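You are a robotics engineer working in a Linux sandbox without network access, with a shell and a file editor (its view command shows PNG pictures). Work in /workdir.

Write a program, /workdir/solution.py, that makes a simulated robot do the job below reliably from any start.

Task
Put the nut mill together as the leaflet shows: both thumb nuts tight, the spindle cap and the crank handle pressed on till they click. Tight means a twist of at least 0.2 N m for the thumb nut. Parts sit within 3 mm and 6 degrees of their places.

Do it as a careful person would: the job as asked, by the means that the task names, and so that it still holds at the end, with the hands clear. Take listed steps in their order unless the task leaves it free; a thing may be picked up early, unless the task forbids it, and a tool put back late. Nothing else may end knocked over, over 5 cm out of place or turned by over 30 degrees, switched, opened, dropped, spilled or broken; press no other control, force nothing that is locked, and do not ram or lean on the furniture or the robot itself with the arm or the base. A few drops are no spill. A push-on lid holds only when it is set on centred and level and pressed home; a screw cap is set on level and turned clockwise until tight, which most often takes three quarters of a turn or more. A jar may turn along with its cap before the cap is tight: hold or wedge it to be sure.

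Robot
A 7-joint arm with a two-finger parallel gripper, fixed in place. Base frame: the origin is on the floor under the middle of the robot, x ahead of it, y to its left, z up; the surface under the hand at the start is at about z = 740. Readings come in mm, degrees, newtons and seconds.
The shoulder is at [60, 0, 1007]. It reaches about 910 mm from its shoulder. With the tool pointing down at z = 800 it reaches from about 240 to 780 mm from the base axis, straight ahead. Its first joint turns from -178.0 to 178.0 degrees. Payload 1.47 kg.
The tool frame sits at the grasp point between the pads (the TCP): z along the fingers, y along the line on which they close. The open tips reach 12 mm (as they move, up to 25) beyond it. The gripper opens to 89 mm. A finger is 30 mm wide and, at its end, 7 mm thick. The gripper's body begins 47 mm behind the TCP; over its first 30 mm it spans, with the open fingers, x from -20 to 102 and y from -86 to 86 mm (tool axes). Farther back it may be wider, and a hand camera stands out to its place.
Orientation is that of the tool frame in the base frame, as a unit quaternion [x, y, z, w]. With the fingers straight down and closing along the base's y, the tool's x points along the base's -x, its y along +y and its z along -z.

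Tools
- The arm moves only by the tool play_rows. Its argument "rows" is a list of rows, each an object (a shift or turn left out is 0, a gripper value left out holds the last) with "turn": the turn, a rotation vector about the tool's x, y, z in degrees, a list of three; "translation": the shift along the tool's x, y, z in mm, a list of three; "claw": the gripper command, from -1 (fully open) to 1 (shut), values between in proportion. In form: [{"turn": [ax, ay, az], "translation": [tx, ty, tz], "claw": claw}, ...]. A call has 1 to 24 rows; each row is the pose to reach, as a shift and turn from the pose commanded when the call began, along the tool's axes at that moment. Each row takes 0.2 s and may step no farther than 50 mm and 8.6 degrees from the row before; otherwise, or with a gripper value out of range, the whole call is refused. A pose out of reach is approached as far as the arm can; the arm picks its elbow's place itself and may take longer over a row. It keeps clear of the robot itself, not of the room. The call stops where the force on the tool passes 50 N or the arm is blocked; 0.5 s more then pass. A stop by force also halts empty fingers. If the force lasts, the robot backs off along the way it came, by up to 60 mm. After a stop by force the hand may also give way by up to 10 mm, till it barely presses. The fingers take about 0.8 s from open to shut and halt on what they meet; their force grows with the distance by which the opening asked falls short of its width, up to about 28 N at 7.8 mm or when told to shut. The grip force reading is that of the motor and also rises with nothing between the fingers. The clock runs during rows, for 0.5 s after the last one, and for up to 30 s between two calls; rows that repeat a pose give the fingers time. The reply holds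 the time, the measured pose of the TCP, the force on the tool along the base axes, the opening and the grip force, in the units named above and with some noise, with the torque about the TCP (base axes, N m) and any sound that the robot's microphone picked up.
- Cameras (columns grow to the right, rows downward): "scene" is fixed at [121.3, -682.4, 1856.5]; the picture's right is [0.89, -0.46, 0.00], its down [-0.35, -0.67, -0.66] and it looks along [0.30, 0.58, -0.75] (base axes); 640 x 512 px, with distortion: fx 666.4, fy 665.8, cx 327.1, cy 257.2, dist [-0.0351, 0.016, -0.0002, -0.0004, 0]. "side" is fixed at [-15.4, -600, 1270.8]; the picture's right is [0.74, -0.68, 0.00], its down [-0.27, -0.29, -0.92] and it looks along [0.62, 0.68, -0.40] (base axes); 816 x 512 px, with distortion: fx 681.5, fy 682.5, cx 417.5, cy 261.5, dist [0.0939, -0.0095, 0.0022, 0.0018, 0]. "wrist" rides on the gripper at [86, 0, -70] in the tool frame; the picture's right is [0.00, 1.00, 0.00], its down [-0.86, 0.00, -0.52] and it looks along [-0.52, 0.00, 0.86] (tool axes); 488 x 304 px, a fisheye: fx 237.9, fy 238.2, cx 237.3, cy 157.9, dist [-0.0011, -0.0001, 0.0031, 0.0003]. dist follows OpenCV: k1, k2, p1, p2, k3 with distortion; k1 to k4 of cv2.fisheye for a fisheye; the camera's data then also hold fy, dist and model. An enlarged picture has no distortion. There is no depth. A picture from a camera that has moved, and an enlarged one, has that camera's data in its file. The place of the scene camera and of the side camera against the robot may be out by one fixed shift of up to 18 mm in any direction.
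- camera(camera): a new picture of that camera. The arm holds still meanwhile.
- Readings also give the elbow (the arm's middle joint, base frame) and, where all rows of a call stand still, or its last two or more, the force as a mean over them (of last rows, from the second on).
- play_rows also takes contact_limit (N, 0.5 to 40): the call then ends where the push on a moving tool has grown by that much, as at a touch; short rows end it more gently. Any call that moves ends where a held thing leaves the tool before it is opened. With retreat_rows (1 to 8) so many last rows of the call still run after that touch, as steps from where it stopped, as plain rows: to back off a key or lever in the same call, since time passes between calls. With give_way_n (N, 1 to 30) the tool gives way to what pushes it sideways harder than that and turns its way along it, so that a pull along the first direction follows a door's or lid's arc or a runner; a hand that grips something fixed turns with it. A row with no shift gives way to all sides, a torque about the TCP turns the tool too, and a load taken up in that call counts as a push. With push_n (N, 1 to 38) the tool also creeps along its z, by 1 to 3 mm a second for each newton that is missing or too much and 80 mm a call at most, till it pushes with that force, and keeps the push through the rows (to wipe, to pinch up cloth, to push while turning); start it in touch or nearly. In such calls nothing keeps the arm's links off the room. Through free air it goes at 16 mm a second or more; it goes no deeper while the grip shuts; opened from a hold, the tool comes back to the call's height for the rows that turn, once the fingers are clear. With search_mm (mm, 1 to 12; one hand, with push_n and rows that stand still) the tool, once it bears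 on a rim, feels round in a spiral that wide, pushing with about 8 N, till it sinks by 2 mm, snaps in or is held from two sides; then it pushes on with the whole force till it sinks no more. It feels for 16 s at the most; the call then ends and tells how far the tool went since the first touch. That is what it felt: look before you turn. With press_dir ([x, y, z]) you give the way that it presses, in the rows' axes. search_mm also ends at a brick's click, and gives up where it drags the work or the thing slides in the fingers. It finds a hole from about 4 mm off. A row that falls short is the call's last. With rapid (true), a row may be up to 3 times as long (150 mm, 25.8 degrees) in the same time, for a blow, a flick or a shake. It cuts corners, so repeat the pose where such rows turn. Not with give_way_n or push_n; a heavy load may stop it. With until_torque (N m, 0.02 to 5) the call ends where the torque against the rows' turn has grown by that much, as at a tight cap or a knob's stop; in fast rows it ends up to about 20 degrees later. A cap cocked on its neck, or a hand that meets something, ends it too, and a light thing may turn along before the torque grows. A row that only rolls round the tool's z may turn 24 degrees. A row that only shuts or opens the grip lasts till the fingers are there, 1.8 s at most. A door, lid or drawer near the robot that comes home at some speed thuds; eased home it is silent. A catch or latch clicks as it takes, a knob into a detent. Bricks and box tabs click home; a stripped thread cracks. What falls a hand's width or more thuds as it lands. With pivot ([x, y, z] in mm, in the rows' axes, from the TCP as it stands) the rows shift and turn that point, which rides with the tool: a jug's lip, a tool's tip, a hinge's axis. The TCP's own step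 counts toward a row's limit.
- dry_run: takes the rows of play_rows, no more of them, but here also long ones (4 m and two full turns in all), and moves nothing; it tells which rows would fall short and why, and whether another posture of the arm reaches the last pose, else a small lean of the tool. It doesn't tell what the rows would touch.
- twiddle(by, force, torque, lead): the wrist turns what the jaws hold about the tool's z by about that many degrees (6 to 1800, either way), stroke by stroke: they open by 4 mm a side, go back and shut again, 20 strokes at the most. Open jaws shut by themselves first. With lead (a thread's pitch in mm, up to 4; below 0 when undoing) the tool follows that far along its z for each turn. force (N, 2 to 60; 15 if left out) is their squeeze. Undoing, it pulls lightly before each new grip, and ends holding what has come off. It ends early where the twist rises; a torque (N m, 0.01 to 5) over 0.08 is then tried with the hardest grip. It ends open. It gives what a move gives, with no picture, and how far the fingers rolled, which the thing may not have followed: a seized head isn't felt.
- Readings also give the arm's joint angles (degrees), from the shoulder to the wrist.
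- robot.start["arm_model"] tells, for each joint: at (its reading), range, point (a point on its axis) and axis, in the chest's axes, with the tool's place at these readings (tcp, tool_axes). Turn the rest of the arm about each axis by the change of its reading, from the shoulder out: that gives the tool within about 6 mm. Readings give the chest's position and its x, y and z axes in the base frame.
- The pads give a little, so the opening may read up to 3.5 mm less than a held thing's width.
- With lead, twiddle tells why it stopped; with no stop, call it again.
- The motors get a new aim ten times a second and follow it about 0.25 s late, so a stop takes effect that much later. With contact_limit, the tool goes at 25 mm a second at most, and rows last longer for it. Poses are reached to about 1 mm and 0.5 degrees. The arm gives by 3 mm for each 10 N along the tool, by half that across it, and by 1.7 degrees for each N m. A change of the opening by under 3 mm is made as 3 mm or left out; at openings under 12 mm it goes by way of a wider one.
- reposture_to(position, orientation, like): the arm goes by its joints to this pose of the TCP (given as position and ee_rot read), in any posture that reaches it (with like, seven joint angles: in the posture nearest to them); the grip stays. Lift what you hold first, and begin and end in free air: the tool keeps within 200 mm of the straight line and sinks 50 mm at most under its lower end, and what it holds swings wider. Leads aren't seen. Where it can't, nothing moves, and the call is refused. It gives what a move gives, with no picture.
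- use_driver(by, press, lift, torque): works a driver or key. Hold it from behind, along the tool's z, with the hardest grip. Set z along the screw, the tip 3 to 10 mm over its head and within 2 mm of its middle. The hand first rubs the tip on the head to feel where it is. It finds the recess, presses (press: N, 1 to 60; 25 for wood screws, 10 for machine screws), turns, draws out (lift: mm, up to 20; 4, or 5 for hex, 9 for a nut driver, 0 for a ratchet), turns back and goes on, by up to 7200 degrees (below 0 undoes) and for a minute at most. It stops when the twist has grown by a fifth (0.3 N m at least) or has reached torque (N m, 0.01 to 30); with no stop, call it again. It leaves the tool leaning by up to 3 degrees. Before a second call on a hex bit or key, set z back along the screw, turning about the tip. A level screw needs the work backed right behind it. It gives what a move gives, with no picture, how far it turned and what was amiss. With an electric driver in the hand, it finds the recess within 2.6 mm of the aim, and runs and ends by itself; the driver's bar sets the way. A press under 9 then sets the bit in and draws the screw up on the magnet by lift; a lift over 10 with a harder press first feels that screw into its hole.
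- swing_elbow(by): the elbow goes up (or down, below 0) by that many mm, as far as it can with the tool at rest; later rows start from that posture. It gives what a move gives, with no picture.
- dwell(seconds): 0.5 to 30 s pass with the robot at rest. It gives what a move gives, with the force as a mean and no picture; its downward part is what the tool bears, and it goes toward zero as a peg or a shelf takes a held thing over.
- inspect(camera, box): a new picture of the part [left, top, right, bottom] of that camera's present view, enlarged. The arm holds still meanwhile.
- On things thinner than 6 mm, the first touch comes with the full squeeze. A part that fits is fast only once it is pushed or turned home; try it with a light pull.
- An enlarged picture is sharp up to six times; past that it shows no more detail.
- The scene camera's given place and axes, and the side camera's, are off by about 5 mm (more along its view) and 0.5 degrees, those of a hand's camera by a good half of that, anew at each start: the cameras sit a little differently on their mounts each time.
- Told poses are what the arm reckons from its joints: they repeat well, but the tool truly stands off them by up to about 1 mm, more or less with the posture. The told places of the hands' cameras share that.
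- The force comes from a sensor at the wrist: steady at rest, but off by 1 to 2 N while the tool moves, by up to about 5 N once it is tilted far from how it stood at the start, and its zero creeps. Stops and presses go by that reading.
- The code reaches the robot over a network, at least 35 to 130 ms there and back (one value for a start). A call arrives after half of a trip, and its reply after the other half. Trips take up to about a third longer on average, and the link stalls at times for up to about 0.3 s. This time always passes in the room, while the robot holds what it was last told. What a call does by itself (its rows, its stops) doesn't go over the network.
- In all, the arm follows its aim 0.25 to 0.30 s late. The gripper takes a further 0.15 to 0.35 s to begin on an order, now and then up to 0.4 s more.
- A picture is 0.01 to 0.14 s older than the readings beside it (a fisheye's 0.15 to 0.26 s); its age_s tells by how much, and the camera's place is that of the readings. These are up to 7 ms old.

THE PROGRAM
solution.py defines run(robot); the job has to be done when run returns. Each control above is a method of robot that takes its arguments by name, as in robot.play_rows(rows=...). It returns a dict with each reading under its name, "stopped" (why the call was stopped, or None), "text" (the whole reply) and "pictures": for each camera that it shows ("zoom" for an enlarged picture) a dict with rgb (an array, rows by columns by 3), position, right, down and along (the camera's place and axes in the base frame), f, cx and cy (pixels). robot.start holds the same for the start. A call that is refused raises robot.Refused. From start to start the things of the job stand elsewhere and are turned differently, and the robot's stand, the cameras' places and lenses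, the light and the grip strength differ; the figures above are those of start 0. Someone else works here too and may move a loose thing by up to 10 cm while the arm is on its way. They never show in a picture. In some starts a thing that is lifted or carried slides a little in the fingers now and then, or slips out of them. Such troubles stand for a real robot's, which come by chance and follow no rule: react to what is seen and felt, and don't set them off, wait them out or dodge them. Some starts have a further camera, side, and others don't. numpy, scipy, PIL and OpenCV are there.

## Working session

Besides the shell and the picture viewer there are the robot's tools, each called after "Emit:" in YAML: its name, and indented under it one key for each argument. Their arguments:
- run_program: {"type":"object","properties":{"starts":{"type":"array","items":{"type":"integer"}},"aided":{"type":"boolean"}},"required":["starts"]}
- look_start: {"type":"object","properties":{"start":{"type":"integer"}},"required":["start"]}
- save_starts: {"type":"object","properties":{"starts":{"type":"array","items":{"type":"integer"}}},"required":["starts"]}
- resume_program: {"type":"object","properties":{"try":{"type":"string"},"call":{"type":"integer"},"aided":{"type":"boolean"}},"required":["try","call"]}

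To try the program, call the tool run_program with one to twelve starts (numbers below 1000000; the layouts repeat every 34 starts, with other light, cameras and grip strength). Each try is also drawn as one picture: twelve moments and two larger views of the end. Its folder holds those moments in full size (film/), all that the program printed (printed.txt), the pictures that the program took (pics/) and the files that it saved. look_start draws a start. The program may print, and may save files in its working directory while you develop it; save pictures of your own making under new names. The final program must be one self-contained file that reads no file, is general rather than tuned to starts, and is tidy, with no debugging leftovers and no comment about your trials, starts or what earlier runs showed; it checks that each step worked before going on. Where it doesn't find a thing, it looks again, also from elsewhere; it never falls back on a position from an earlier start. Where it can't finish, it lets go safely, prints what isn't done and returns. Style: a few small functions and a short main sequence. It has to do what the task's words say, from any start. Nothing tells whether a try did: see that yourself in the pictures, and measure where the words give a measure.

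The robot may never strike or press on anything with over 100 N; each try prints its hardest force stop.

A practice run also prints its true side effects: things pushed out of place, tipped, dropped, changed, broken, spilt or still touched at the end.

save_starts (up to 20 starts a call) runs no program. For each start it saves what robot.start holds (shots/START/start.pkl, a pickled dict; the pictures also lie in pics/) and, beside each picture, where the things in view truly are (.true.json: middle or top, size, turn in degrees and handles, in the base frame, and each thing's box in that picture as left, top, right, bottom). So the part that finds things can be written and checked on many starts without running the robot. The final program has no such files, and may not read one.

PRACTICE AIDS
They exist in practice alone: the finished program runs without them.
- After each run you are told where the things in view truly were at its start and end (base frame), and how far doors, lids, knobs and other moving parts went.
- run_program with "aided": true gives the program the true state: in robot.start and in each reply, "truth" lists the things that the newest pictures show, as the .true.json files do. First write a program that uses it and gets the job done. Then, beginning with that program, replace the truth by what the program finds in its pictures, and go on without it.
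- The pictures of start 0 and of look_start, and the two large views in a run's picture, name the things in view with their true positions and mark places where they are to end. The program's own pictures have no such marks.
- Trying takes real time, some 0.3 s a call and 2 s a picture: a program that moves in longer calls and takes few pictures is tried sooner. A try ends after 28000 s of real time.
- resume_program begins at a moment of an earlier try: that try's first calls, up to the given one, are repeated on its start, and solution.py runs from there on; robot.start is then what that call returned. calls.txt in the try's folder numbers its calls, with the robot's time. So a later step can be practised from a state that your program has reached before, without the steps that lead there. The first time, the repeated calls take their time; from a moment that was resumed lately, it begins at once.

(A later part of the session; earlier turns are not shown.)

```bash
cd /workdir; cat src/b_shapes.py; cat src/c_fit.py
```

```text
def tip_reach(opening):
    """How far the finger tips stand beyond the TCP."""
    return np.sqrt(55 ** 2 - (opening / 2 - 9.5) ** 2) - 30.5


@functools.lru_cache(None)
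def gripper_shape(opening):
    shape, tip, pad = Shape(), tip_reach(opening), opening / 2
    knuckle = (53 + 0.73 * pad, tip - 66 - 0.3 * pad)
    for side in (-1, 1):
        for half, outline in (
                (16, [(pad, tip), (pad + 7.5, tip), (pad + 7.5, tip - 40), (pad, tip - 40)]),
                (9, [(pad + 7, tip - 8), (pad + 14, tip - 8), (pad + 14, tip - 40), (pad + 7, tip - 40)]),
                (16, [(pad + 2, tip - 39), (pad + 17, tip - 39), (pad + 17, tip - 50), (min(12, pad + 2), -50), (38, -50)]),
                (9, [(pad + 17, tip - 42), (pad + 34, tip - 60), knuckle, (knuckle[0], knuckle[1] - 12), (45, -98), (38, -50)])):
            shape.lump([(x, side * y, z) for x in (-half, half) for y, z in outline])
    shape.lump([(x * half, y, z) for half, z in ((22, -47), (38, -140), (38, -230)) for x in (-1, 1) for y in (-51, 51)])
    shape.box((-57, -30), (-17, 17), (-121, -79), False).box((74, 111), (-15, 15), (-104, -64), False)
    return shape.lump([(x, y, z) for x, z in ((35, -130), (35, -112), (85, -85), (85, -100)) for y in (-6, 6)])


def leaflet_shape():
    shape, slope = Shape(), np.array([0, 0.5, 0.866])
    for up in (4, 12.5, 100, 188):
        shape.line(up * slope - (201, 0, 0), up * slope + (201, 0, 0))
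    for x in (-210.5, -201, -120.8, -40.3, 40.3, 120.8, 201, 210.5):
        shape.line(12 * slope + (x, 0, 0), 188 * slope + (x, 0, 0))
    shape.skin = np.array([up * slope + (x, 0, 0) for x in (-211, 211) for up in range(0, 311, 10)])
    return shape.solid(np.r_[shape.skin, [(-211, 155, 0), (211, 155, 0)]])


STUD, STUD_TOP, WALL_TOP, FLOOR = 50.0, 170.0, 64.0, 10.0


def base_shape():
    shape = Shape().box((-66, 66), (-66, 66), (0, FLOOR)).box((-42, 42), (46.6, 57.3), (FLOOR, WALL_TOP))
    for side in (-1, 1):
        shape.box((side * 42, side * 58), (-52, 57.3), (FLOOR, WALL_TOP))
        shape.turned([(3.9, WALL_TOP), (3.9, STUD_TOP - 1.4), (2.9, STUD_TOP)], side * STUD)
    return shape


def cup_shape():
    shape = Shape().box((-40, 40), (-46, 46), (0, 48)).box((-9, 9), (-68, -46), (16, 32), False)
    corners = [(-36, -42, 48), (36, -42, 48), (36, 42, 48), (-36, 42, 48)]
    for a, b in zip(corners, corners[1:] + corners[:1]):
        shape.line(a, b)
    return shape


def deck_shape():
    shape = Shape().box((-58, 58), (-52, 52), (0, 6)).circle(4.8, 6, -STUD).circle(4.8, 6, STUD)
    return shape.circle(22.4, 20.2).circle(23.3, 21).turned([(27, 6), (27, 20.2), (26.2, 21)])


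def bridge_shape():
    return Shape().box((-64, 64), (-14, 14), (0, 8)).circle(5.6, 8).circle(4.8, 8, -STUD).circle(4.8, 8, STUD)


PIN, IN_STAND = 68.0, 7.0


def crank_shape():
    shape = Shape().tube(10.5, 15, 5.4).box((10, 76), (-6.5, 6.5), (0, 7))
    return shape.turned([(3.6, 7), (3.6, 32), (2.6, 33)], PIN)


def spindle_shape():
    shape = Shape().lathe([(4, 0), (4, 6)]).turned([(14.5, 6), (14.5, 10), (8, 34)])
    return shape.turned([(5, 34), (5, 130.5), (3.5, 132)])


SHAPES = {
    "base": base_shape(), "cup": cup_shape(), "deck": deck_shape(), "bridge": bridge_shape(),
    "leaflet": leaflet_shape(), "crank": crank_shape(), "spindle": spindle_shape(),
    "stand": Shape().turned([(22, 0), (22, 13)]).add(spindle_shape(), flat(z=IN_STAND)),
    "empty stand": Shape().turned([(22, 0), (22, 13)]),
    "knob": Shape().lathe([(3.5, 0), (3.5, 11)]).turned([(3.5, 11), (8, 15), (8, 21.5)]),
    "stud tip": Shape().turned([(3.9, -18), (3.9, -1.4), (2.9, 0)]),
    "spindle tip": Shape().turned([(5, -25), (5, -1.5), (3.5, 0)]),
    "pin tip": Shape().turned([(3.6, -24), (3.6, -1), (2.6, 0)]),
    "burr ring": Shape().tube(22, 28, 16, 1.2),
    "auger": Shape().circle(5.5, 32).turned([(9.5, 0), (9.5, 32)]),
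    "hopper": Shape().circle(34.8, 52).turned([(26, 0), (26, 18)]).turned([(26, 18), (36, 38), (38, 52)]),
    "sleeve": Shape().tube(9.4, 74, 4.5),
    "nut": Shape().tube(13.4, 14, 4.3),
    "collar": Shape().tube(12, 12, 5.4),
    "red ring": Shape().tube(18, 11, 5.4),
    "cap": Shape().turned([(11, 0), (11, 13.5)]).lathe([(11, 13.5), (3, 18)]),
    "handle": Shape().turned([(12.3, 0), (12.3, 26.5)]).turned([(11.5, 27), (13.5, 33), (11.5, 40)]).lathe([(11.5, 40), (4, 43)]),
}
SYMMETRY = {"base": 360, "cup": 360, "crank": 360, "leaflet": 360, "deck": 180, "bridge": 180}


# ---------------------------------------------------------------- measuring in pictures

class Thing:
    def __init__(self, kind, pose, shape=None):
        self.kind, self.pose, self.shape = kind, pose, shape or SHAPES[kind]

    @property
    def place(self):
        return self.pose[:3, 3]


def camera_pose(picture):
    pose = np.eye(4)
    axes = np.array([picture["right"], picture["down"], picture["along"]]).T
    pose[:3, :3] = Rotation.from_matrix(axes).as_matrix()
    pose[:3, 3] = picture["position"]
    return pose


def edge_field(image, blur):
    """Edge direction as a doubled angle, of length near 1 on any clear edge."""
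    gx, gy = (cv2.Sobel(image, -1, *order, scale=1 / 8) for order in ((1, 0), (0, 1)))
    xx, yy, xy = (cv2.transform(product, np.ones((1, 3))) for product in (gx * gx, gy * gy, gx * gy))
    field = np.dstack([xx - yy, 2 * xy]) / (xx + yy + 0.035 ** 2)[..., None]
    return cv2.GaussianBlur(field, (0, 0), blur)


def sample(image, pixels):
    grid = pixels.reshape(len(pixels), -1, 2).astype(np.float32)
    values = cv2.remap(image, grid, None, cv2.INTER_LINEAR, borderMode=cv2.BORDER_REPLICATE)
    return values.reshape(*pixels.shape[:-1], -1)


class View:
    """An enlarged wrist picture. mount is the camera's pose on the tool, shared by all views."""

    def __init__(self, picture, tool, mount, opening):
        self.tool, self.mount, self.fingers = tool, mount, gripper_shape(round(opening))
        self.focal, self.centre = picture["f"], np.array([picture["cx"], picture["cy"]])
        self.image = cv2.GaussianBlur(np.log(picture["rgb"].astype(np.float32) + 20), (0, 0), 0.75)

    @property
    def camera(self):
        return self.tool @ self.mount

    def pixels(self, points):
        local = cv2.transform(np.reshape(points, (-1, 1, 3)), inv(self.camera)[:3]).reshape(np.shape(points))
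        scale = self.focal / local[..., 2].clip(1)
        return np.stack([local[..., 0] * scale + self.centre[0], local[..., 1] * scale + self.centre[1]], -1)

    def scale(self, point):
        """Pixels per mm at that point."""
        return self.focal / max(apply(inv(self.camera), point)[2], 1)

    def inside(self, pixels):
        u, v = pixels[..., 0], pixels[..., 1]
        return (u > 3) & (v > 3) & (u < self.image.shape[1] - 4) & (v < self.image.shape[0] - 4)

    def sees(self, points, others=()):
        seen = self.inside(self.pixels(points))
        for shape, pose in [(self.fingers, self.tool)] + [(t.shape, t.pose) for t in others]:
            back = inv(pose)
            seen[seen] = ~shape.hides(apply(back, points[seen]), apply(back, self.camera[:3, 3]), 1.0)
        return seen

    def edges(self, thing, others=()):
        """The thing's visible edge points and tangents, in its own frame."""
        eye = apply(inv(thing.pose), self.camera[:3, 3])
        rows = thing.shape.outline(eye)
        tags = np.array(thing.shape.tags + thing.shape.cone_tags + [None], object)[:-1]  # dev
        keep = ~thing.shape.hides(rows[:, :3], eye, -0.25) & self.sees(apply(thing.pose, rows[:, :3]), [t for t in others if t is not thing])
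        self.tags = tags[keep]  # dev
        return rows[keep]

    def normals(self, pose, rows):
        pixels = self.pixels(apply(pose, rows[:, :3]))
        along = self.pixels(apply(pose, rows[:, :3] + 0.1 * rows[:, 3:])) - pixels
        return pixels, along[:, ::-1] * (1, -1) / (norm(along)[:, None] + 1e-9)

    def gaps(self, pixels, normals, reach):
        """Signed distance along each normal to the best picture edge within reach, and its weight."""
        steps = np.arange(-np.ceil(reach) - 1.5, np.ceil(reach) + 2, 0.5)
        line = pixels[:, None] + steps[:, None] * normals[:, None]
        along = (normals[:, ::-1] * (1, -1))[:, None]
        profile = sum(sample(self.image, line + k * along) for k in (-1.5, 0, 1.5)) / 3
        slope = norm(profile[:, 2:] - profile[:, :-2])
        left, mid, right = slope[:, :-2], slope[:, 1:-1], slope[:, 2:]
        offsets = steps[2:-2] + 0.25 * (left - right) / np.minimum(left + right - 2 * mid, -1e-9)
        worth = (mid >= left) * (mid > right) * mid ** 2 / (mid ** 2 + 0.03 ** 2)
        pick = np.arange(len(pixels)), (worth * mid ** 0.3 * np.exp(-(steps[2:-2] / reach) ** 2)).argmax(1)
        return offsets[pick] * (worth[pick] > 0), worth[pick]


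def twist_rows(points, directions):
    """How a shift and turn (degrees) of the points moves them along the directions."""
    return np.c_[directions, np.radians(np.cross(points, directions))]


ON_TABLE = (30, 30, 1e-3, 1e-4, 1e-4, 30)


def refine(things, views, others=(), slack=ON_TABLE, reaches=(2, 1.2, 0.8, 0.5, 0.4), calibrate=False):
    """Fits the things' poses, and if asked the camera mount, to the picture edges.

    slack is how far each shift and turn is expected to be off. Returns the share of edge points met."""
    spread = np.r_[(5, 5, 5, 1, 1, 1) if calibrate else [1e-5] * 6, np.tile(slack, len(things))]
    total = np.zeros(len(spread))
    for reach in reaches:
        matrix, vector, met, seen = np.diag(spread ** -2.0), -total * spread ** -2.0, 0, 0
        for view, (k, thing) in itertools.product(views, enumerate(things)):
            rows = view.edges(thing, others)
            if len(rows) < 8:
                continue
            pixels, normals = view.normals(thing.pose, rows)
            width = max(reach * view.scale(thing.place), 1.5)
            gaps, worth = view.gaps(pixels, normals, width)
            into = inv(view.camera) @ thing.pose
            local = apply(into, rows[:, :3])
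            pull = np.c_[normals, -(normals * local[:, :2]).sum(1) / local[:, 2]] * view.focal / local[:, 2:]
            slopes = np.zeros((len(rows), len(spread)))
            slopes[:, :6] = -twist_rows(local, pull)
            slopes[:, 6 * k + 6:6 * k + 12] = twist_rows(rows[:, :3], pull @ into[:3, :3])
            weight = worth / (1 + (2 * gaps / width) ** 2) / width ** 2
            matrix += slopes.T @ (slopes * weight[:, None])
            vector += slopes.T @ (gaps * weight)
            met, seen = met + (worth * (abs(gaps) < width)).sum(), seen + len(rows)
        step = np.linalg.solve(matrix, vector)
        total += step
        views[0].mount[:] = views[0].mount @ frame(step[:3], step[3:6])
        for thing, change in zip(things, step[6:].reshape(-1, 6)):
            thing.pose = thing.pose @ frame(change[:3], change[3:])
    return met / max(seen, 30)


def snap(thing, views, shifts, others=(), blur=1.0):
    """Moves the thing by the best of the shifts (poses in its own frame); returns how well its edges agree."""
    score, count = np.zeros(len(shifts)), 0
    for view in views:
        rows = view.edges(thing, others)
        rows = rows[::len(rows) // 250 + 1]
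        if len(rows) < 8:
            continue
        poses = thing.pose @ shifts
        pixels = view.pixels(rows[:, :3] @ poses[:, :3, :3].transpose(0, 2, 1) + poses[:, None, :3, 3])
        (left, top), (right, bottom) = (np.maximum(p, 0).astype(int) for p in (pixels.min((0, 1)) - 12, pixels.max((0, 1)) + 12))
        shrink = np.clip(1.2 / (blur * view.scale(thing.place)), 0.1, 1)
        small = cv2.resize(view.image[top:bottom, left:right], None, fx=shrink, fy=shrink, interpolation=cv2.INTER_AREA)
        found = sample(edge_field(cv2.GaussianBlur(small, (0, 0), 0.75 - shrink / 2), 0.8), (pixels - (left, top) + 0.5) * shrink - 0.5)
        nx, ny = view.normals(thing.pose, rows)[1].T
        score += found[..., 0] @ (nx * nx - ny * ny) + found[..., 1] @ (2 * nx * ny)
        count += len(rows)
    if count:
        thing.pose = thing.pose @ shifts[score.argmax()]
    return score.max() / max(count, 30 * len(views), 30)


def shift_grid(reach, step, yaws=(0,)):
    line = np.arange(-reach, reach + step / 2, step)
    shifts = np.repeat([flat(yaw=yaw) for yaw in yaws], len(line) ** 2, 0)
    shifts[:, :2, 3] = np.tile(list(itertools.product(line, line)), (len(yaws), 1))
    return shifts
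```

```bash
cd /workdir; cat src/d_hand.py; cat src/e_find.py
```

```text
# ---------------------------------------------------------------- the arm

SHOTS = []  # dev
class Mishap(Exception):
    """Something did not go as planned."""


class Hand:
    """Moves the tool to poses in the base frame and takes pictures with the wrist camera."""

    def __init__(self, robot):
        self.robot, self.heard = robot, ""
        self.read(robot.start)
        self.aim = self.pose
        self.lens = robot.start["pictures"]["wrist"]
        self.mount = inv(self.pose) @ camera_pose(self.lens)

    def read(self, reply):
        self.reply = reply
        self.pose = frame(reply["position"], Rotation.from_quat(reply["ee_rot"]).as_rotvec(degrees=True))
        self.opening, self.joints = reply["gripper_width"], reply["joint angles"]
        self.force = np.array(reply.get("mean force", reply["contact_force"]))
        if extra(self): log("      >", [x[:150] for x in extra(self)], self.force, self.opening)  # dev
        return reply["stopped"]

    def follow(self, poses, opening=None, **options):
        """Plays the poses as rows; returns why the arm stopped, if it did."""
        for first in range(0, len(poses), 24):
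            steps = inv(self.aim) @ np.array(poses[first:first + 24])
            rows = [{"translation": s[:3, 3].tolist(), "turn": turn_of(s).tolist()} for s in steps]
            if opening is not None:
                rows[0]["claw"] = float(np.clip(1 - opening / 44.5, -1, 1))
            stopped = self.read(self.robot.play_rows(rows=rows, **options))
            self.aim = self.pose if stopped else self.aim @ steps[-1]
            if stopped:
                return stopped
        return None

    def travel(self, poses, opening=None):
        """A move through free air that ends at rest."""
        stopped = self.follow(poses + poses[-1:] * 2, opening)
        if stopped:
            raise Mishap(stopped)

    def line(self, goal, step=30, opening=None):
        self.travel(straight(self.aim, goal, step), opening)

    def rise(self, height):
        """Goes up until the TCP is that high over the table, gently at first."""
        total = TABLE + height - self.aim[2, 3]
        if total > 1:
            heights = [h for h in (6, 14, 24, 38) if h < total] + list(np.arange(total, 38, -30)[::-1])
            self.travel([raised(self.aim, h) for h in heights or [total]])

    def swing(self, goal, opening=None):
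        """Goes round the arm's column, and keeps the wrist off the end of its travel."""
        start, end = polar(self.aim), polar(goal)
        start[3] += 360 * round((-self.joints[6] - start[3]) / 360)
        change = abs(end - start)
        n = int(max(np.hypot(norm(change[1:3]), np.radians(change[0]) * max(start[1], end[1])) / 40,
                    norm([abs((end - start)[[0, 3]].sum()), change[4]]) / 7.5)) + 1
        poses = [hand_pose(apply(flat(yaw=azimuth), (radius, 0, z)), azimuth + roll, lean)
                 for azimuth, radius, z, roll, lean in np.linspace(start, end, n + 1)]
        self.travel(straight(self.aim, poses[0]) + poses[1:] + straight(poses[-1], goal), opening)

    def set_opening(self, opening):
        self.follow([self.aim], opening)

    def untwist(self, goal):
        """Takes the goal pose in the arm's plain posture, elbow up."""
        azimuth, _, _, roll, _ = polar(goal)
        self.read(self.robot.reposture_to(position=goal[:3, 3].tolist(), like=[azimuth, -5, 0, 105, 0, 70, -roll],
                                          orientation=Rotation.from_matrix(goal[:3, :3]).as_quat().tolist()))
        self.aim = goal

    def picture(self, box):
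        picture = self.robot.inspect(camera="wrist", box=[int(v) for v in box])["pictures"]["zoom"]
        SHOTS.append((self.pose, self.opening))  # dev
        return View(picture, self.pose, self.mount, self.opening)

    def look(self, thing, margin):
        """An enlarged picture of the thing and margin mm around it."""
        local = apply(inv(self.pose @ self.mount) @ thing.pose, thing.shape.skin)
        off_axis = norm(local[:, :2]) + 1e-9
        pixels = local[:, :2] * (np.arctan2(off_axis, local[:, 2]) / off_axis * self.lens["f"])[:, None]
        pixels += self.lens["cx"], self.lens["cy"]
        pad = max(margin * self.lens["f"] / norm(local).min(), 12)
        size = np.array(self.lens["rgb"].shape[1::-1])
        return self.picture([*np.clip(pixels.min(0) - pad, 0, size - 40), *np.clip(pixels.max(0) + pad, 40, size)])


def straight(start, goal, step=30):
    shift, turn = goal[:3, 3] - start[:3, 3], turn_of(inv(start) @ goal)
    n = int(max(norm(shift) / step, norm(turn) / 8)) + 1
    return [frame(shift * k / n) @ start @ frame(turn=turn * k / n) for k in range(1, n + 1)]


def polar(pose):
    """Azimuth, radius, height, roll against the arm's plane and lean of a tool pose."""
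    azimuth, heading = bearing(pose[:3, 3]), bearing(pose[:3, 1]) + 90
    return np.array([azimuth, norm(pose[:2, 3]), pose[2, 3], wrap(heading - azimuth), np.degrees(np.arcsin(pose[2, 0]))])


# ---------------------------------------------------------------- finding the parts

CELL = 2.0
# Brightness, redness and blueness against the table, as logarithms; the most telling shapes come first.
COLOURS = {
    "base": (-0.5, -0.22, -0.1), "cup": (-0.41, 0.19, -0.24), "deck": (-0.32, -0.22, -0.1),
    "hopper": (-1.0, 0.44, -0.28), "bridge": (-0.4, -0.23, -0.12), "red ring": (-0.7, 0.8, -0.04),
    "nut": (-0.25, 0.23, -0.8), "collar": (-0.3, -0.35, 0.37), "burr ring": (-0.22, 0, 0),
    "stand": (-0.24, 0.02, 0), "sleeve": (-0.83, 0, 0), "auger": (0.13, 0.02, -0.03), "crank": (-0.57, 0, 0.04),
    "handle": (-0.48, 0.22, -0.15), "cap": (-0.72, 0, 0),
}


class Chart:
    """Picture edges gathered on level planes. Only edges that really lie in a plane add up on it."""

    def __init__(self, views):
        self.views = views
        self.cells = np.stack(np.meshgrid(np.arange(180, 980, CELL), np.arange(-700, 700, CELL)), -1)
        self.plane = functools.lru_cache(14)(self.gather)

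    def gather(self, z):
        points = np.dstack([self.cells, np.full(self.cells.shape[:2], TABLE + z)])
        total, count = np.zeros(self.cells.shape, np.float32), np.zeros(self.cells.shape[:2], np.float32)
        for view in self.views:
            rows, columns = np.nonzero(view.inside(view.pixels(points[::8, ::8])))
            if len(rows):
                part = tuple(slice(max(8 * k.min() - 8, 0), 8 * k.max() + 8) for k in (rows, columns))
                pixels = view.pixels(cv2.resize(points[part], None, fx=2, fy=2))
                field = edge_field(sample(view.image, pixels), 0.9) * view.inside(pixels)[..., None]
                total[part] += cv2.resize(field, None, fx=0.5, fy=0.5, interpolation=cv2.INTER_AREA)
                count[part] += view.inside(pixels[::2, ::2])
        return np.pad(total / np.maximum(count, 1)[..., None], ((128, 128), (128, 128), (0, 0))).transpose(2, 0, 1).copy()

    def match(self, rows):
        height, width = self.cells.shape[:2]
        score = np.zeros((height, width), np.float32)
        for x, y, z, tx, ty, _ in rows:
            i, j = round(y / CELL) + 128, round(x / CELL) + 128
            field = self.plane(2 * round(z / 2))[:, i:i + height, j:j + width]
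            score += cv2.addWeighted(field[0], ty * ty - tx * tx, field[1], -2 * tx * ty, 0)
        return score / len(rows)

    def candidates(self, model, yaws, count):
        """The poses, turned about the vertical and shifted, at which the model's level edges are met best."""
        rest = inv(flat(*model.place[:2], TABLE, yaw_of(model.pose))) @ model.pose
        eye = apply(inv(rest), 1e4 * UP)
        rows = model.shape.outline(eye)
        rows = rows[~model.shape.hides(rows[:, :3], eye, -0.25)]
        rows = np.c_[apply(rest, rows[:, :3]), rows[:, 3:] @ rest[:3, :3].T]
        rows = rows[(abs(rows[:, 5]) < 0.3) & ((rows[:, 2] > 3) | (model.kind == "cap"))]
        rows = rows[::len(rows) // 90 + 1]
        best, turn = np.full(self.cells.shape[:2], -1.0), np.zeros(self.cells.shape[:2])
        for yaw in yaws:
            score = self.match(apply(flat(yaw=yaw), rows.reshape(-1, 2, 3)).reshape(-1, 6))
            turn[score > best], best = yaw, np.maximum(best, score)
        if model.kind == "leaflet":
            best[norm(self.cells) < 550] = -1
        for _ in range(count):
            peak = np.unravel_index(best.argmax(), best.shape)
            yield Thing(model.kind, flat(*self.cells[peak], TABLE, turn[peak]) @ rest, model.shape)
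            best[norm(self.cells - self.cells[peak]) < 14] = -1


def showing(thing, views):
    return [view for view in views if view.inside(view.pixels(thing.place + min(thing.shape.top, 40) / 2 * UP))]


def colour_gap(thing, views):
    """By how much the colour of the thing's lower part is wrong for its kind."""
    skin = apply(thing.pose, thing.shape.skin)
    skin = skin[skin[:, 2] < TABLE + 65]
    middle, tints = (skin.min(0) + skin.max(0)) / 2, []
    around = middle + (skin - middle) * (1 + 24 / norm(skin - middle)[:, None])
    around[:, 2] = TABLE
    for view in views:
        own, table = (np.median(sample(view.image, view.pixels(p)), 0) for p in (middle + 0.8 * (skin - middle), around))
        red, green, blue = own - table
        tints.append((green, red - green, blue - green))
    known = np.array(COLOURS[thing.kind])
    gap = np.median(tints, 0) - known
    return max(0, abs(gap[0]) - 0.25) / 2 + max(0, norm(gap[1:]) - 0.06 - 0.25 * norm(known[1:]))


def overlaps(thing, other):
    def core_in(a, b):
        core = 0.6 * a.shape.skin + 0.4 * a.shape.skin.mean(0)
        return b.shape.distance(apply(inv(b.pose) @ a.pose, core)).min() < 0

    return norm(thing.place - other.place) < 300 and (core_in(thing, other) or core_in(other, thing))


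def turn_to_knob(cup, views):
    """A cup looks the same from both ends but for its knob."""
    poses = [cup.pose, cup.pose @ flat(yaw=180)]
    knobs = [Thing("knob", pose @ frame((0, -46, 24), (90, 0, 0))) for pose in poses]
    body = Thing("cup", cup.pose, Shape().box((-40, 40), (-45, 45), (0, 48)))
    scores = [snap(knob, views, shift_grid(1, 1), [body]) for knob in knobs]
    log("knob", np.array(scores))  # dev
    cup.pose = poses[np.argmax(scores)]


def find(chart, model, known):
    """The thing in the chart that is most like the model and clear of the known things, or None."""
    turned = model.kind in SYMMETRY
    best, most = None, 0.36
    scores = []  # dev
    for thing in chart.candidates(model, np.arange(0, SYMMETRY.get(model.kind, 1), 4), 4 if turned else 16):
        views = showing(thing, chart.views)
        if views and not any(overlaps(thing, other) for other in known):
            score = snap(thing, views, shift_grid(4, 1, range(-2, 3) if turned else [0]), known) - colour_gap(thing, views)
            scores.append(score)  # dev
            if score > most:
                best, most = thing, score
    log("find", model.kind, np.sort(scores)[::-1][:3], best and best.place, best and round(yaw_of(best.pose)))  # dev
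    if best and best.kind == "cup":
        turn_to_knob(best, showing(best, chart.views))
    return best


def find_leaflet(chart):
    """Its ruled lines give its plane; sliding it along them gives its ends."""
    leaflet = next(chart.candidates(Thing("leaflet", flat(z=TABLE)), np.arange(-160, -40, 1.5), 1))
    snap(leaflet, chart.views, shift_grid(4, 1, (-1, -0.5, 0, 0.5, 1)))
    for _ in range(2):
        score = snap(leaflet, chart.views, np.array([flat(x) for x in range(-250, 251)]))
    log("leaflet", float(score), leaflet.place, yaw_of(leaflet.pose))  # dev
    return [leaflet] if score > 0.3 else []


def calibrate(base, around, views):
    """Fits the camera mount and the base. In views from all around, the mount's error averages out."""
    sightings = [Thing("base", base.pose) for _ in around]
    for sighting, view in zip(sightings, around):
        snap(sighting, [view], shift_grid(24, 1.5, (-3, 0, 3)), blur=2)
    base.pose = flat(*np.mean([s.place for s in sightings], 0), yaw_of(base.pose))
    around[0].mount[:3, 3] += np.mean([(base.place - s.place) @ v.tool[:3, :3] for s, v in zip(sightings, around)], 0)
    snap(base, around, shift_grid(2, 1, np.arange(-4, 4.1)))
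    return refine([base], around + showing(base, views), reaches=(3, 3, 2, 2, 1.2, 1.2, 0.8, 0.5, 0.5), calibrate=True)
```

```bash
cd /workdir; cat src/f_plan.py; cat dev/common.py; cat dev/build.sh; cat dev/m_survey.py
```

```text
# ---------------------------------------------------------------- choosing grips

# A hold: the part's width there, the finger tips' height, its place on the part, the step between headings.
Hold = collections.namedtuple("Hold", "width low x y turn", defaults=(0, 0, 15))
HOLDS = {
    "cup": [Hold(4, 35, 0, -44, 180), Hold(4, 30, 0, 44, 180)], "deck": [Hold(54, 8)], "burr ring": [Hold(44, 17)],
    "spindle": [Hold(10, 104)], "auger": [Hold(20, 17)], "sleeve": [Hold(19, 52)], "hopper": [Hold(76, 40)],
    "bridge": [Hold(28, 1.5, x, 0, 180) for x in (0, -25, 25, -48, 48)], "nut": [Hold(27, 2)], "collar": [Hold(24, 2)],
    "red ring": [Hold(36, 1.5)], "crank": [Hold(21, 2, turn=180), Hold(13, 1.5, 32, 0, 180), Hold(21, 8)],
    "cap": [Hold(22, 2)], "handle": [Hold(27, 12)],
}
Grip = collections.namedtuple("Grip", "cost width tool goal")
SHOULDER = np.array([60.0, 0.0, 1007.0])


def grip_pose(hold, heading, lean):
    """The tool's pose in the part's frame. A leaning finger holds the part near its lower corner."""
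    inset = min(9, 25 * np.sin(np.radians(lean)))
    rise = (15 - inset) * np.sin(np.radians(lean))
    return hand_pose((hold.x, hold.y, hold.low + rise), heading, lean) @ frame((inset, 0, -tip_reach(hold.width)))


def open_for(width):
    return int(np.clip(width + 14, 22, 89))


def stretch(tool):
    """By how many mm the pose lies beyond the arm's easy reach."""
    flange = tool[:3, 3] - 247 * tool[:3, 2]
    outward = np.r_[flange[:2] - SHOULDER[:2], 0]
    outward -= tool[:3, 2] * (outward @ tool[:3, 2])
    return norm(flange - 76 * outward / norm(outward) - SHOULDER) - 640


def raised(tool, rise):
    """The pose lifted, and drawn in where the arm does not reach so high."""
    lifted = above(tool, rise)
    while stretch(lifted) > 0:
        lifted = frame(apply(flat(yaw=bearing(tool[:3, 3])), (-2, 0, 0))) @ lifted
    return lifted


def clearance(tool, opening, obstacles):
    """The least room between the hand and the obstacles on its way down to the pose."""
    hand, room = gripper_shape(opening), 30.0
    near = [t for t in obstacles if t.kind == "leaflet" or norm(t.place[:2] - tool[:2, 3]) < 230]
    skin = np.concatenate([apply(t.pose, t.shape.skin) for t in near] + [np.zeros((1, 3))])
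    for rise in (0, 12, 25, 45, 70, 100, 140):
        pose = raised(tool, rise)
        close = skin[(skin[:, 2] > pose[2, 3] - 55) & (norm(skin[:, :2] - pose[:2, 3]) < 150)]
        if len(close):
            room = min(room, hand.distance(apply(inv(pose), close)).min())
        for thing in near:
            if thing.kind == "leaflet":
                room = min(room, thing.shape.distance(apply(inv(thing.pose) @ pose, hand.skin)).min() - 4)
    return room


def pose_cost(tool, opening, obstacles):
    roll = abs(polar(tool)[3])
    if stretch(tool) > 0 or roll > 162:
        return np.inf
    room = clearance(tool, opening, obstacles)
    return np.inf if room < 1 else roll / 180 + 20 / room + max(0, stretch(tool) + 15) / 10


def plan_grip(part, goals, obstacles, leans=(0, 8, 15, 22, 30)):
    """The best grip that suits both where the part is and one of the goal poses, or None."""
    best = Grip(40, None, None, None)
    for (rank, hold), lean in itertools.product(enumerate(HOLDS[part.kind]), leans):
        handicap, opening = 3 * rank + lean / 4, open_for(hold.width)
        if handicap + 1 > best.cost:
            continue
        tools = [grip_pose(hold, heading, lean) for heading in range(0, 360, hold.turn)]
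        costs = [handicap + pose_cost(part.pose @ tool, opening, obstacles) for tool in tools]
        for k in np.argsort(costs)[:None if part.kind in SYMMETRY else 1]:
            for goal in goals if costs[k] + 0.6 < best.cost else ():
                cost = costs[k] + pose_cost(goal @ tools[k], opening, obstacles)
                if cost < best.cost:
                    best = Grip(cost, hold.width, tools[k], goal)
    return best if best.width else None


def turns_of(kind, pose):
    """The poses in which the part sits the same."""
    return [pose @ flat(yaw=yaw) for yaw in range(0, 360, SYMMETRY.get(kind, 15))]


def free_places(part, obstacles, area):
    """For each way that the part may be turned, the roomiest place for it within the area."""
    cells = np.stack(np.meshgrid(np.arange(200, 900, 5.0), np.arange(-650, 650, 5.0)), -1)
    room = 25 - (cells @ area.equations[:, :2].T + area.equations[:, 2]).max(-1)
    for thing, z in itertools.product(obstacles, (3, 45)):
        points = np.c_[cells.reshape(-1, 2), np.full(room.size, TABLE + z)]
        room = np.minimum(room, thing.shape.distance(apply(inv(thing.pose), points)).reshape(room.shape))
    places = []
    for yaw in range(0, min(360, 2 * SYMMETRY.get(part.kind, 15)), 30):
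        outline = (apply(flat(yaw=yaw), part.shape.skin)[:, :2] / 5 + 20).round().astype(np.int32)
        free = cv2.erode(room.astype(np.float32), cv2.fillConvexPoly(np.zeros((41, 41), np.uint8), cv2.convexHull(outline), 1))
        worth = np.minimum(free, 40) - 0.2 * np.maximum(abs(norm(cells) - 550) - 120, 0) - 0.01 * norm(cells - part.place[:2])
        spot = np.unravel_index(np.where(free > 6, worth, -np.inf).argmax(), free.shape)
        if free[spot] > 6:
            places += turns_of(part.kind, flat(*cells[spot], TABLE, yaw)) if part.kind not in SYMMETRY else [flat(*cells[spot], TABLE, yaw)]
    return places


import pickle, json, os
from PIL import Image
np.set_printoptions(precision=2, suppress=True, linewidth=200)
NAMES={'nut mill base':'base','meal cup':'cup','mill deck':'deck','burr ring':'burr ring','burr spindle':'spindle','feed auger':'auger','copper hopper':'hopper','spacer sleeve':'sleeve','mill bridge':'bridge','blue thrust collar':'collar','red setting ring':'red ring','mill crank':'crank','thumb nut':'nut','spindle cap':'cap','handle':'handle'}
def from_truth(t):
    k=NAMES[t['name']]; off={'cup':(0,11,0),'crank':(-32.75,0,0)}.get(k,(0,0,0))
    return Thing(k,flat(t['centre'][0],t['centre'][1],t['foot_top_z'][0],t['yaw'])@frame(off))
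CALLS=[0]
class Counted:
    def __init__(s,r): s.r=r; s.start=r.start; s.Refused=r.Refused
    def __getattr__(s,n):
        def f(**k):
            out=getattr(s.r,n)(**k); CALLS[0]+=1; return out
        return f
def shot(view,things,others,name):
    im=np.clip(np.exp(view.image)-20,0,255).astype(np.uint8).copy()
    for t in things:
        rows=view.edges(t,others)
        for u,v in view.pixels(apply(t.pose,rows[:,:3])): im[int(round(v)),int(round(u))]=(255,0,255)
    Image.fromarray(im).save('o%03d_%s.png'%(CALLS[0],name.replace(' ','_')))
def extra(h): return [l for l in h.reply['text'].split('\n') if l.split(':')[0] not in('t','position','ee_rot','contact_force','mean force','torque','gripper_width','gripper_force','joint angles','elbow','chest position','chest axes') and not l.startswith('joints allow')]
def log(*a): print('[%d]'%CALLS[0],*[('%.2f'%x if isinstance(x,float) else x) for x in a],flush=True)
#!/bin/bash
# build.sh main.py -> solution.py
cd /workdir; cat src/[a-y]_*.py "$@" > solution.py
def run(robot):
    h=Hand(robot); told=h.mount.copy()
    h.line(frame((0,0,TABLE+360-h.aim[2,3]))@h.aim,rest=0)
    h.untwist(hand_pose(apply(flat(yaw=39),(380,0,TABLE+360)),39)); log(np.array(h.joints))
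    v=survey_views(h); log(np.array(h.joints), [round(x.focal) for x in v[:2]])
    h.read(robot.swing_elbow(by=200)); log(np.array(h.joints))
    t=[t for t in robot.start['truth'] if t['name']=='nut mill base'][0]; B=flat(*t['centre'][:2],TABLE,t['yaw']); az=bearing(t['centre'])
    h.swing(hand_pose((*t['centre'][:2],TABLE+310),az))
    for roll,z in ((-135,230),(-45,300),(45,230),(135,300)):
        h.swing(hand_pose(apply(flat(*t['centre'][:2],0,az+roll),(30,0,TABLE+z)),az+roll,0))
        h.look(apply(B,SHAPES['base'].skin)); p=h.pose; h.follow([h.aim]); log((h.pose-p)[:3,3],turn_of(inv(p)@h.pose),(h.pose-h.aim)[:3,3])
    pickle.dump((told,SHOTS),open('shots.pkl','wb'))
```

```bash
cd /workdir; cat dev/t_find.py; echo ------; cat dev/t_plan.py; echo ------; cat dev/m_exp2.py; echo -----; cat dev/t_slide.py; echo ----; cat dev/dv.py; cat dev/mont.py
```

```text
exec(open('dev/dv.py').read())
import time
def log(*a): print('  ',*[('%.2f'%x if isinstance(x,float) else x) for x in a]) if a[0] in('knob','leaflet') or a[1] in ('handle','cap','crank','stand') else None
for n in map(int,sys.argv[1:]):
    told,mount,V=load2(f'runs/009_start{n}'); T=truth(n); t0=time.time(); print(n)
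    for t in T:
        if t.kind=='spindle': t.kind='stand'
    b=find(Chart(V[:32]),Thing('base',flat(z=TABLE)),[]); calibrate(b,V[32:],V[:32])
    C=Chart(V[:32]); K=[b]+find_leaflet(C)
    for kind in list(COLOURS)[1:]:
        for _ in range(2 if kind in('nut','sleeve') else 1):
            x=find(C,Thing(kind,flat(z=TABLE)),K)
            if x is None: print('   MISSING',kind); continue
            K.append(x); tt=[t for t in T if t.kind==kind]
            if tt:
                t=min(tt,key=lambda t:norm(t.place-x.place)); e=norm((t.place-x.place)[:2]); a=wrap(yaw_of(t.pose)-yaw_of(x.pose),SYMMETRY.get(kind,1))
                if e>3 or abs(a)>2: print('   WRONG',kind,e,a)
    pickle.dump([(t.kind,t.pose) for t in K],open(f'dev/layout{n}.pkl','wb')); print('   %.0fs'%(time.time()-t0))
------
exec(open('dev/dv.py').read())
import os,time
PLAN=[('cup',(0,0,10),0),('deck',(0,0,64),0),('burr ring',(0,0,70),0),('spindle',(0,0,64),0),('auger',(0,0,98),12),('sleeve',(-50,0,70),0),('sleeve',(50,0,70),0),('hopper',(0,0,85),11),('bridge',(0,0,144),0),('nut',(-50,0,152),0),('nut',(50,0,152),0),('collar',(0,0,152),0),('red ring',(0,0,164),0),('crank',(0,0,175),0),('cap',(0,0,190),0),('handle',(68,0,182),0)]
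for n in range(17):
    if os.path.exists(f'dev/layout{n}.pkl'): T=[Thing(k,p) for k,p in pickle.load(open(f'dev/layout{n}.pkl','rb'))]
    else:
        T=truth(n); sp=[t for t in T if t.kind=='spindle'][0]; T.append(Thing('leaflet',flat(max(t.place[0] for t in T if abs(t.place[1]-sp.place[1]+60)<210)+45,sp.place[1]-60,740,-90)))
    area=ConvexHull([t.place[:2] for t in T if t.kind!='leaflet'])
    for t in T:
        if t.kind=='stand': t.kind='spindle'; t.shape=SHAPES['spindle']; t.pose=above(t.pose,7)
    b=[t for t in T if t.kind=='base'][0]; b.shape=base_shape(); out=[]; t0=time.time()
    for kind,at,short in PLAN:
        ts=[t for t in T if t.kind==kind]
        if not ts: continue
        t=ts[0]; T.remove(t); seats=turns_of(kind,above(b.pose@frame(at),short)); L=[(0,)] if kind=='nut' else []
        g=plan_grip(t,seats,T,*L)
        if g is None:
            P=free_places(t,T,area); Q=[p for p in P if plan_grip(Thing(kind,p),seats,T,(0,))]; g=plan_grip(t,Q,T)
            out.append('%s REGRIP %d/%d'%(kind,len(Q),len(P))+(' %.0f L%.0f %s'%(g.cost,polar(g.tool)[4],g.goal[:2,3]) if g else ' NONE'))
        elif g.cost>12 or polar(g.tool)[4]>16: out.append('%s %.0f L%.0f'%(kind,g.cost,polar(g.tool)[4]))
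        b.shape.add(t.shape,frame(at))
    print(n,'%.0fs'%(time.time()-t0),'; '.join(out))
------

def measure(h,t,others,name,reach=4,slack=ON_TABLE,margin=8):
    v=h.look(apply(t.pose,t.shape.skin),margin); p=t.pose.copy()
    sc=snap(t,[v],shift_grid(reach,reach/8,(-2,-1,0,1,2) if t.kind in SYMMETRY else (0,)),others,blur=reach/6)
    q=refine([t],[v],others,slack,reaches=(1,.7,.5,.4)); shot(v,[t],others,name+'_'+t.kind)
    d=inv(h.pose)[:3,:3]@(t.place-p[:3,3])
    log('  ',name,t.kind,'sc %.2f q %.2f'%(sc,q),'d(tool)',d,'turn',turn_of(inv(p)@t.pose)); return v
def still(h):
    h.read(h.robot.dwell(seconds=0.5)); return h.force
def truths(h,kinds): return [(NAMES[x['name']],x['centre'],x['foot_top_z'],x['tilt'],x['yaw']) for x in h.robot.camera(camera='scene')['truth'] if NAMES.get(x['name']) in kinds]
def up(p,z): return frame((0,0,z))@p
def pick(h,t,T,goals):
    O=[x for x in T if x is not t]
    cost,grip,goal=plan_grip(t,goals,O); log(t.kind,'plan',round(cost,2),polar(t.pose@grip),polar(goal@grip))
    w,low,_,op=GRIPS[t.kind]; top=t.shape.top
    h.swing(raised(t.pose@grip,TABLE+290-(t.pose@grip)[2,3]),op)
    j=np.array(h.joints); e=h.reply['elbow']; h.read(h.robot.swing_elbow(by=100)); log('   elbow',j,e,'->',np.array(h.joints),h.reply['elbow'],extra(h))
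    measure(h,t,O,'high')
    h.line(raised(t.pose@grip,top-low+30)); h.line(up(t.pose@grip,top-low+8))
    st=h.line(t.pose@grip,4,contact_limit=6); h.follow([h.aim])
    measure(h,t,O,'at',2)
    held=inv(h.pose)@t.pose
    h.set_opening(0); f=still(h); log('   grip',st,h.opening,h.reply['gripper_force'],f,'in tool',held[:3,3])
    measure(h,t,O,'gripped',3); held=inv(h.pose)@t.pose
    base=h.aim
    h.line(raised(base,30),8); st=h.follow([raised(base,r) for r in np.arange(60,TABLE+260-t.place[2],30)]); log('   lifted',st,h.opening,still(h),extra(h))
    t.pose=h.pose@held
    return held,goal
def place(h,t,T,held,goal,entry,tip=None,fwd=0):
    b=T[0]; local=inv(b.pose)@goal; local=frame((0,-fwd,0))@local
    tool=goal@inv(held); h.swing(up(tool,h.aim[2,3]-tool[2,3])); h.follow([h.aim])
    t.pose=h.pose@held; measure(h,b,T,'high')
    tool=b.pose@local@inv(held); h.line(up(tool,entry-local[2,3]+(36 if tip else 14))); h.follow([h.aim])
    t.pose=h.pose@held; measure(h,t,(),'held',2,slack=(3,3,.3,1,1,3)); held=inv(h.pose)@t.pose
    measure(h,b,T,'low',2); goal=b.pose@local
    if tip:
        p=Thing(tip[0],flat(*goal[:2,3],TABLE+tip[1])); measure(h,p,[t],'tip',4,margin=14); goal[:2,3]=p.place[:2]
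    tool=goal@inv(held); z0=tool[2,3]-local[2,3]
    h.line(up(tool,entry-local[2,3]+8),8); f0=still(h); fix=inv(h.pose)@h.aim
    log('   err',(h.pose-h.aim)[:3,3],turn_of(fix))
    h.line(up(tool,entry-local[2,3]+3)@fix,2); log('   err2',(h.pose-tool)[:2,3],turn_of(inv(h.pose)@tool))
    return held,tool,z0,f0
def report(h,tool,z0,f0,name,st): x=extra(h); log('   ',name,st and st[:60],'z %.1f'%(h.pose[2,3]-z0),'xy',(h.pose-tool)[:2,3],'f',still(h)-f0,'tq',h.reply['torque'],h.opening,x)
def sink(h,tool,z0,f0,zs):
    for z,step,*lim in zs:
        st=h.line(up(h.aim,z0+z-h.aim[2,3]),step,contact_limit=lim[0] if lim else 6); report(h,tool,z0,f0,'to %g'%z,st)
        if st: return st
def leave(h,t,T,held,goal):
    b=T[0]; t.pose=h.pose@held; w,low,_,op=GRIPS[t.kind]
    h.set_opening(min(op,w+12)); h.follow([h.aim]); base=h.aim
    h.line(raised(base,40),8); h.follow([raised(base,r) for r in np.arange(60,TABLE+310-base[2,3],30)]+[raised(base,TABLE+310-base[2,3])]*2)
    t.pose=goal.copy(); measure(h,t,T,'after',3); log('    in base',(inv(b.pose)@t.pose)[:3,3],truths(h,(t.kind,'base')))
def start(robot):
    h=Hand(robot)
    T=[from_truth(t) for t in robot.start['truth']]+[Thing('handle',flat(471,-20,740)),Thing('leaflet',flat(762,102,740,-88.4))]
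    T.append(Thing('stand',flat(*[t for t in T if t.kind=='spindle'][0].place[:2],740)))
    h.untwist(hand_pose((420,0,1060),0))
    h.mount[:]=frame((84.8,-3.56,-70.81))@frame(turn=turn_of(h.told_mount))@frame(turn=(.09,-.14,.13))
    for t in T[:16]: t.pose=frame((1.8,-1.9,0))@t.pose
    T[0].shape=base_shape()
    return h,T
ST=196
PLAN=[('cup',(0,0,10),64,None,[(58,1,3),(14,4,3),(10.7,.7)]),('deck',(0,0,64),170,None,[(164,1),(120,4),(68,4),(61,.7)]),
  ('burr ring',(0,0,70),85,None,[(80,1),(66,.7)]),('spindle',(0,0,64),98,None,[(85,1),(74,1),(58,.7)]),
  ('auger',(0,0,98),ST,('spindle tip',ST),[(ST-8,1),(115,4),(94,1)]),
  ('sleeve',(-50,0,70),170,('stud tip',170),[(162,1),(75,4),(66,1)]),('sleeve',(50,0,70),170,('stud tip',170),[(162,1),(75,4),(66,1)]),
  ('hopper',(0,0,85),ST,None,[(150,4),(105,3),(80,1)]),
  ('bridge',(0,0,144),ST,None,[(ST-8,1),(174,3),(162,1),(148,3),(140,1)]),
  ('nut',(-50,0,152),170,('stud tip',170),[(148,1,4)])]
def step(h,T,k):
    kind,at,entry,tip,zs=PLAN[k]; b=T[0]
    t=[x for x in T if x.kind==kind][0]; local=frame(at)
    held,goal=pick(h,t,T,[up(g,{'auger':12,'hopper':12}.get(kind,0)) for g in turns_of(kind,b.pose@local)]); goal[2,3]=TABLE+at[2]; local=inv(b.pose)@goal
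    held,tool,z0,f0=place(h,t,T,held,goal,entry,tip,5 if kind=='cup' else 0)
    sink(h,tool,z0,f0,zs)
    if kind=='cup':
        st=h.line(frame(b.pose[:3,1]*6)@h.aim,.7,contact_limit=3); report(h,tool,z0,f0,'slide',st)
    if kind=='nut': return
    leave(h,t,T,held,b.pose@local); T.remove(t); b.shape.add(t.shape,local)
def save(h,T):
    pickle.dump((CALLS[0],{k:v for k,v in h.__dict__.items() if k!='robot'},[(t.kind,t.pose,t.shape.__dict__) for t in T]),open('state%03d.pkl'%CALLS[0],'wb')); log('saved')
def restore(robot,f):
    CALLS[0],d,ts=pickle.load(open(f,'rb')); h=Hand.__new__(Hand); h.__dict__.update(d); h.robot=robot; T=[]
    for k,p,sd in ts:
        t=Thing(k,p)
        if k=='base': t.shape=Shape(); t.shape.__dict__.update(sd)
        T.append(t)
    return h,T
def run(robot):
    robot=Counted(robot); h,T=start(robot)
    for k in range(len(PLAN)): step(h,T,k); save(h,T)
-----
exec(open('dev/dv.py').read())
import re,time
d='runs/008_start0'
s=pickle.load(open('shots/0/start.pkl','rb')); told=inv(read_pose(s))@camera_pose(s['pictures']['wrist'])
mount=frame((84.8,-3.56,-70.81))@frame(turn=turn_of(told))@frame(turn=(.09,-.14,.13))
Z=sorted(glob.glob(d+'/pics/*zoom.png')); O=sorted(glob.glob(d+'/o*.png')); assert len(Z)==len(O)
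def view(k,op):
    p=json.load(open(Z[k][:-3]+'json')); p['rgb']=np.array(Image.open(Z[k]).convert('RGB')); return View(p,camera_pose(p)@inv(told),mount,op)
T=truth(0); ims=[]
for t in T: t.pose=frame((1.8,-1.9,0))@t.pose
for k,f in enumerate(O):
    if 'gripped' not in f: continue
    kind=f.split('gripped_')[1][:-4].replace('_',' '); w=GRIPS[kind][0]
    v=view(k,w); t=min([x for x in T if x.kind==kind],key=lambda x:norm(x.place[:2]-v.tool[:2,3]))
    snap(t,[v],shift_grid(5,.5,(-2,-1,0,1,2)),(),.6); q0=refine([t],[v],reaches=(1,.7,.5,.4))
    held=inv(v.tool)@t.pose
    a=Thing(kind,t.pose.copy()); refine([a],[v],slack=(3,3,3,3,3,3),reaches=(.7,.5,.4,.4)); bias=inv(v.tool)@a.pose@inv(held)
    v=view(k+2,w); t.pose=v.tool@held; t0=time.time()
    S=np.array([inv(held)@frame((x,0,z+20),(0,p,0))@frame((0,0,-20))@held for x in np.arange(-4,4.1,.8) for z in np.arange(-4,13,1) for p in range(-9,10,3)])
    sc=snap(t,[v],S,(),.8); q=refine([t],[v],slack=(3,3,3,3,3,3),reaches=(1.5,1,.7,.5,.4,.4))
    m=inv(v.tool)@t.pose
    print(kind,'q0 %.2f'%q0,'held',held[:3,3],'bias',(bias@held-held)[:3,3],turn_of(bias),'| sc %.2f q %.2f'%(sc,q),'slide',(m-held)[:3,3],turn_of(m@inv(held)),'%.1fs'%(time.time()-t0))
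    ims.append(overlay(v,[t],(),1))
mont(ims,'pics/m1.png',4,scale=.8)
----
import sys,pickle,glob,json; sys.path.insert(0,'/workdir/dev')
from mont import *
import numpy as np
np.set_printoptions(precision=2, suppress=True, linewidth=200)
for f in sorted(glob.glob('/workdir/src/[a-y]_*.py')): exec(compile(open(f).read(),f,'exec'))
NAMES={'nut mill base':'base','meal cup':'cup','mill deck':'deck','burr ring':'burr ring','burr spindle':'spindle','feed auger':'auger','copper hopper':'hopper','spacer sleeve':'sleeve','mill bridge':'bridge','blue thrust collar':'collar','red setting ring':'red ring','mill crank':'crank','thumb nut':'nut','spindle cap':'cap','handle':'handle'}
def from_truth(t):
    k=NAMES[t['name']]; off={'cup':(0,11,0),'crank':(-32.75,0,0)}.get(k,(0,0,0))
    return Thing(k,flat(t['centre'][0],t['centre'][1],t['foot_top_z'][0],t['yaw'])@frame(off))
def read_pose(r):
    T=np.eye(4); T[:3,:3]=Rotation.from_quat(r['ee_rot']).as_matrix(); T[:3,3]=r['position']; return T
def overlay(view,things,others=(),up=2):
    im=np.clip(np.exp(view.image)-20,0,255).astype(np.uint8); im=cv2.resize(im,None,fx=up,fy=up,interpolation=cv2.INTER_CUBIC)
    for t in things:
        rows=view.edges(t,others)
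        if len(rows):
            for u,v in (view.pixels(apply(t.pose,rows[:,:3]))+0.5)*up-0.5: cv2.circle(im,(int(round(u)),int(round(v))),1,(255,0,255),-1)
    return im
def residuals(things,views,others=(),reach=0.6,show=True):
    import collections
    D=collections.defaultdict(list)
    for v in views:
        for t in things:
            rows=v.edges(t,others); tags=v.tags
            if len(rows)<4: continue
            px,n=v.normals(t.pose,rows); g,w=v.gaps(px,n,max(reach*v.scale(t.place),1.5))
            def sl(d): return ((v.pixels(apply(t.pose,rows[:,:3]+0.1*d))-px)*n).sum(1)*10
            out=np.zeros((len(rows),3))
            for i,(r,tag) in enumerate(zip(rows,tags)):
                if tag[0]=='circle': out[i,:2]=r[:2]-tag[3:5]
                elif tag[0]=='cone': out[i,:2]=r[:2]-tag[1:3]
                elif abs(r[5])>.5: out[i,0]=np.sign(r[0])
                else:
                    out[i,:2]=np.abs([r[4],r[3]])*np.sign(r[:2])
            out/=norm(out)[:,None]+1e-9
            a,b=sl(out),sl(np.array([0,0,1.]))
            for i,tag in enumerate(tags): D[(t.kind,tag)].append((a[i],b[i],g[i],w[i],v.scale(t.place)))
    for k,l in D.items():
        a,b,g,w,s=np.array(l).T; A=np.c_[a,b]/s[:,None]; g=g/s; x=np.zeros(2)
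        for it in range(8):
            W=w/(1+((g-A@x)/(0.5 if it<2 else 0.15))**2); x=np.linalg.solve(A.T@(A*W[:,None])+np.diag([.02,.05]),A.T@(g*W))
        if len(l)>=10: print(k,'n',len(l),'w %.2f'%w.mean(),'dr %.2f dz %.2f'%tuple(x),'mad %.2f'%np.median(abs(g-A@x)))
def truth(n):
    seen={}
    for f in glob.glob(f'/workdir/shots/{n%34}/pics/*.true.json'):
        for t in json.load(open(f))['things']: seen[(t['name'],tuple(t['centre']))]=t
    return [from_truth(t) for t in seen.values()]
def load(d,ids=None):
    import re
    n=int(re.search(r'start(\d+)',d).group(1))
    s=pickle.load(open(f'/workdir/shots/{n}/start.pkl','rb'))
    told=inv(read_pose(s))@camera_pose(s['pictures']['wrist']); mount=told.copy(); V=[]
    for k,f in enumerate(sorted(glob.glob(d+'/pics/*zoom.png'))):
        if ids is not None and k not in ids: V.append(None); continue
        p=json.load(open(f[:-3]+'json')); p['rgb']=np.array(Image.open(f).convert('RGB'))
        V.append(View(p,camera_pose(p)@inv(told),mount,89))
    return n,told,mount,V
def calib(b,V,T=()):
    for v in V: pass
    snap(b,V,shift_grid(6,1,(-2,0,2)),T,blur=2)
    return refine([b],V,T,calibrate=True,reaches=(6,5,4,3,2,2,1.2,1.2,.8,.5,.5))

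def load2(d):
    told,S=pickle.load(open(d+'/shots.pkl','rb')); mount=told.copy(); V=[]
    for f,(pose,op) in zip(sorted(glob.glob(d+'/pics/*zoom.png')),S):
        p=json.load(open(f[:-3]+'json')); p['rgb']=np.array(Image.open(f).convert('RGB'))
        V.append(View(p,pose,mount,op))
    return told,mount,V
from PIL import Image, ImageDraw
import numpy as np
def mont(ims,path,cols=4,names=None,scale=1.):
    ims=[Image.fromarray(i) if isinstance(i,np.ndarray) else (Image.open(i).convert('RGB') if isinstance(i,str) else i) for i in ims]
    if scale!=1: ims=[i.resize((int(i.width*scale),int(i.height*scale)),Image.LANCZOS) for i in ims]
    w=max(i.width for i in ims); h=max(i.height for i in ims)
    im=Image.new('RGB',(w*min(cols,len(ims)),h*((len(ims)+cols-1)//cols))); d=ImageDraw.Draw(im)
    for k,i in enumerate(ims):
        im.paste(i,(k%cols*w,k//cols*h))
        if names: d.text((k%cols*w+3,k//cols*h+3),str(names[k]),fill=(255,0,255))
    im.save(path)
```

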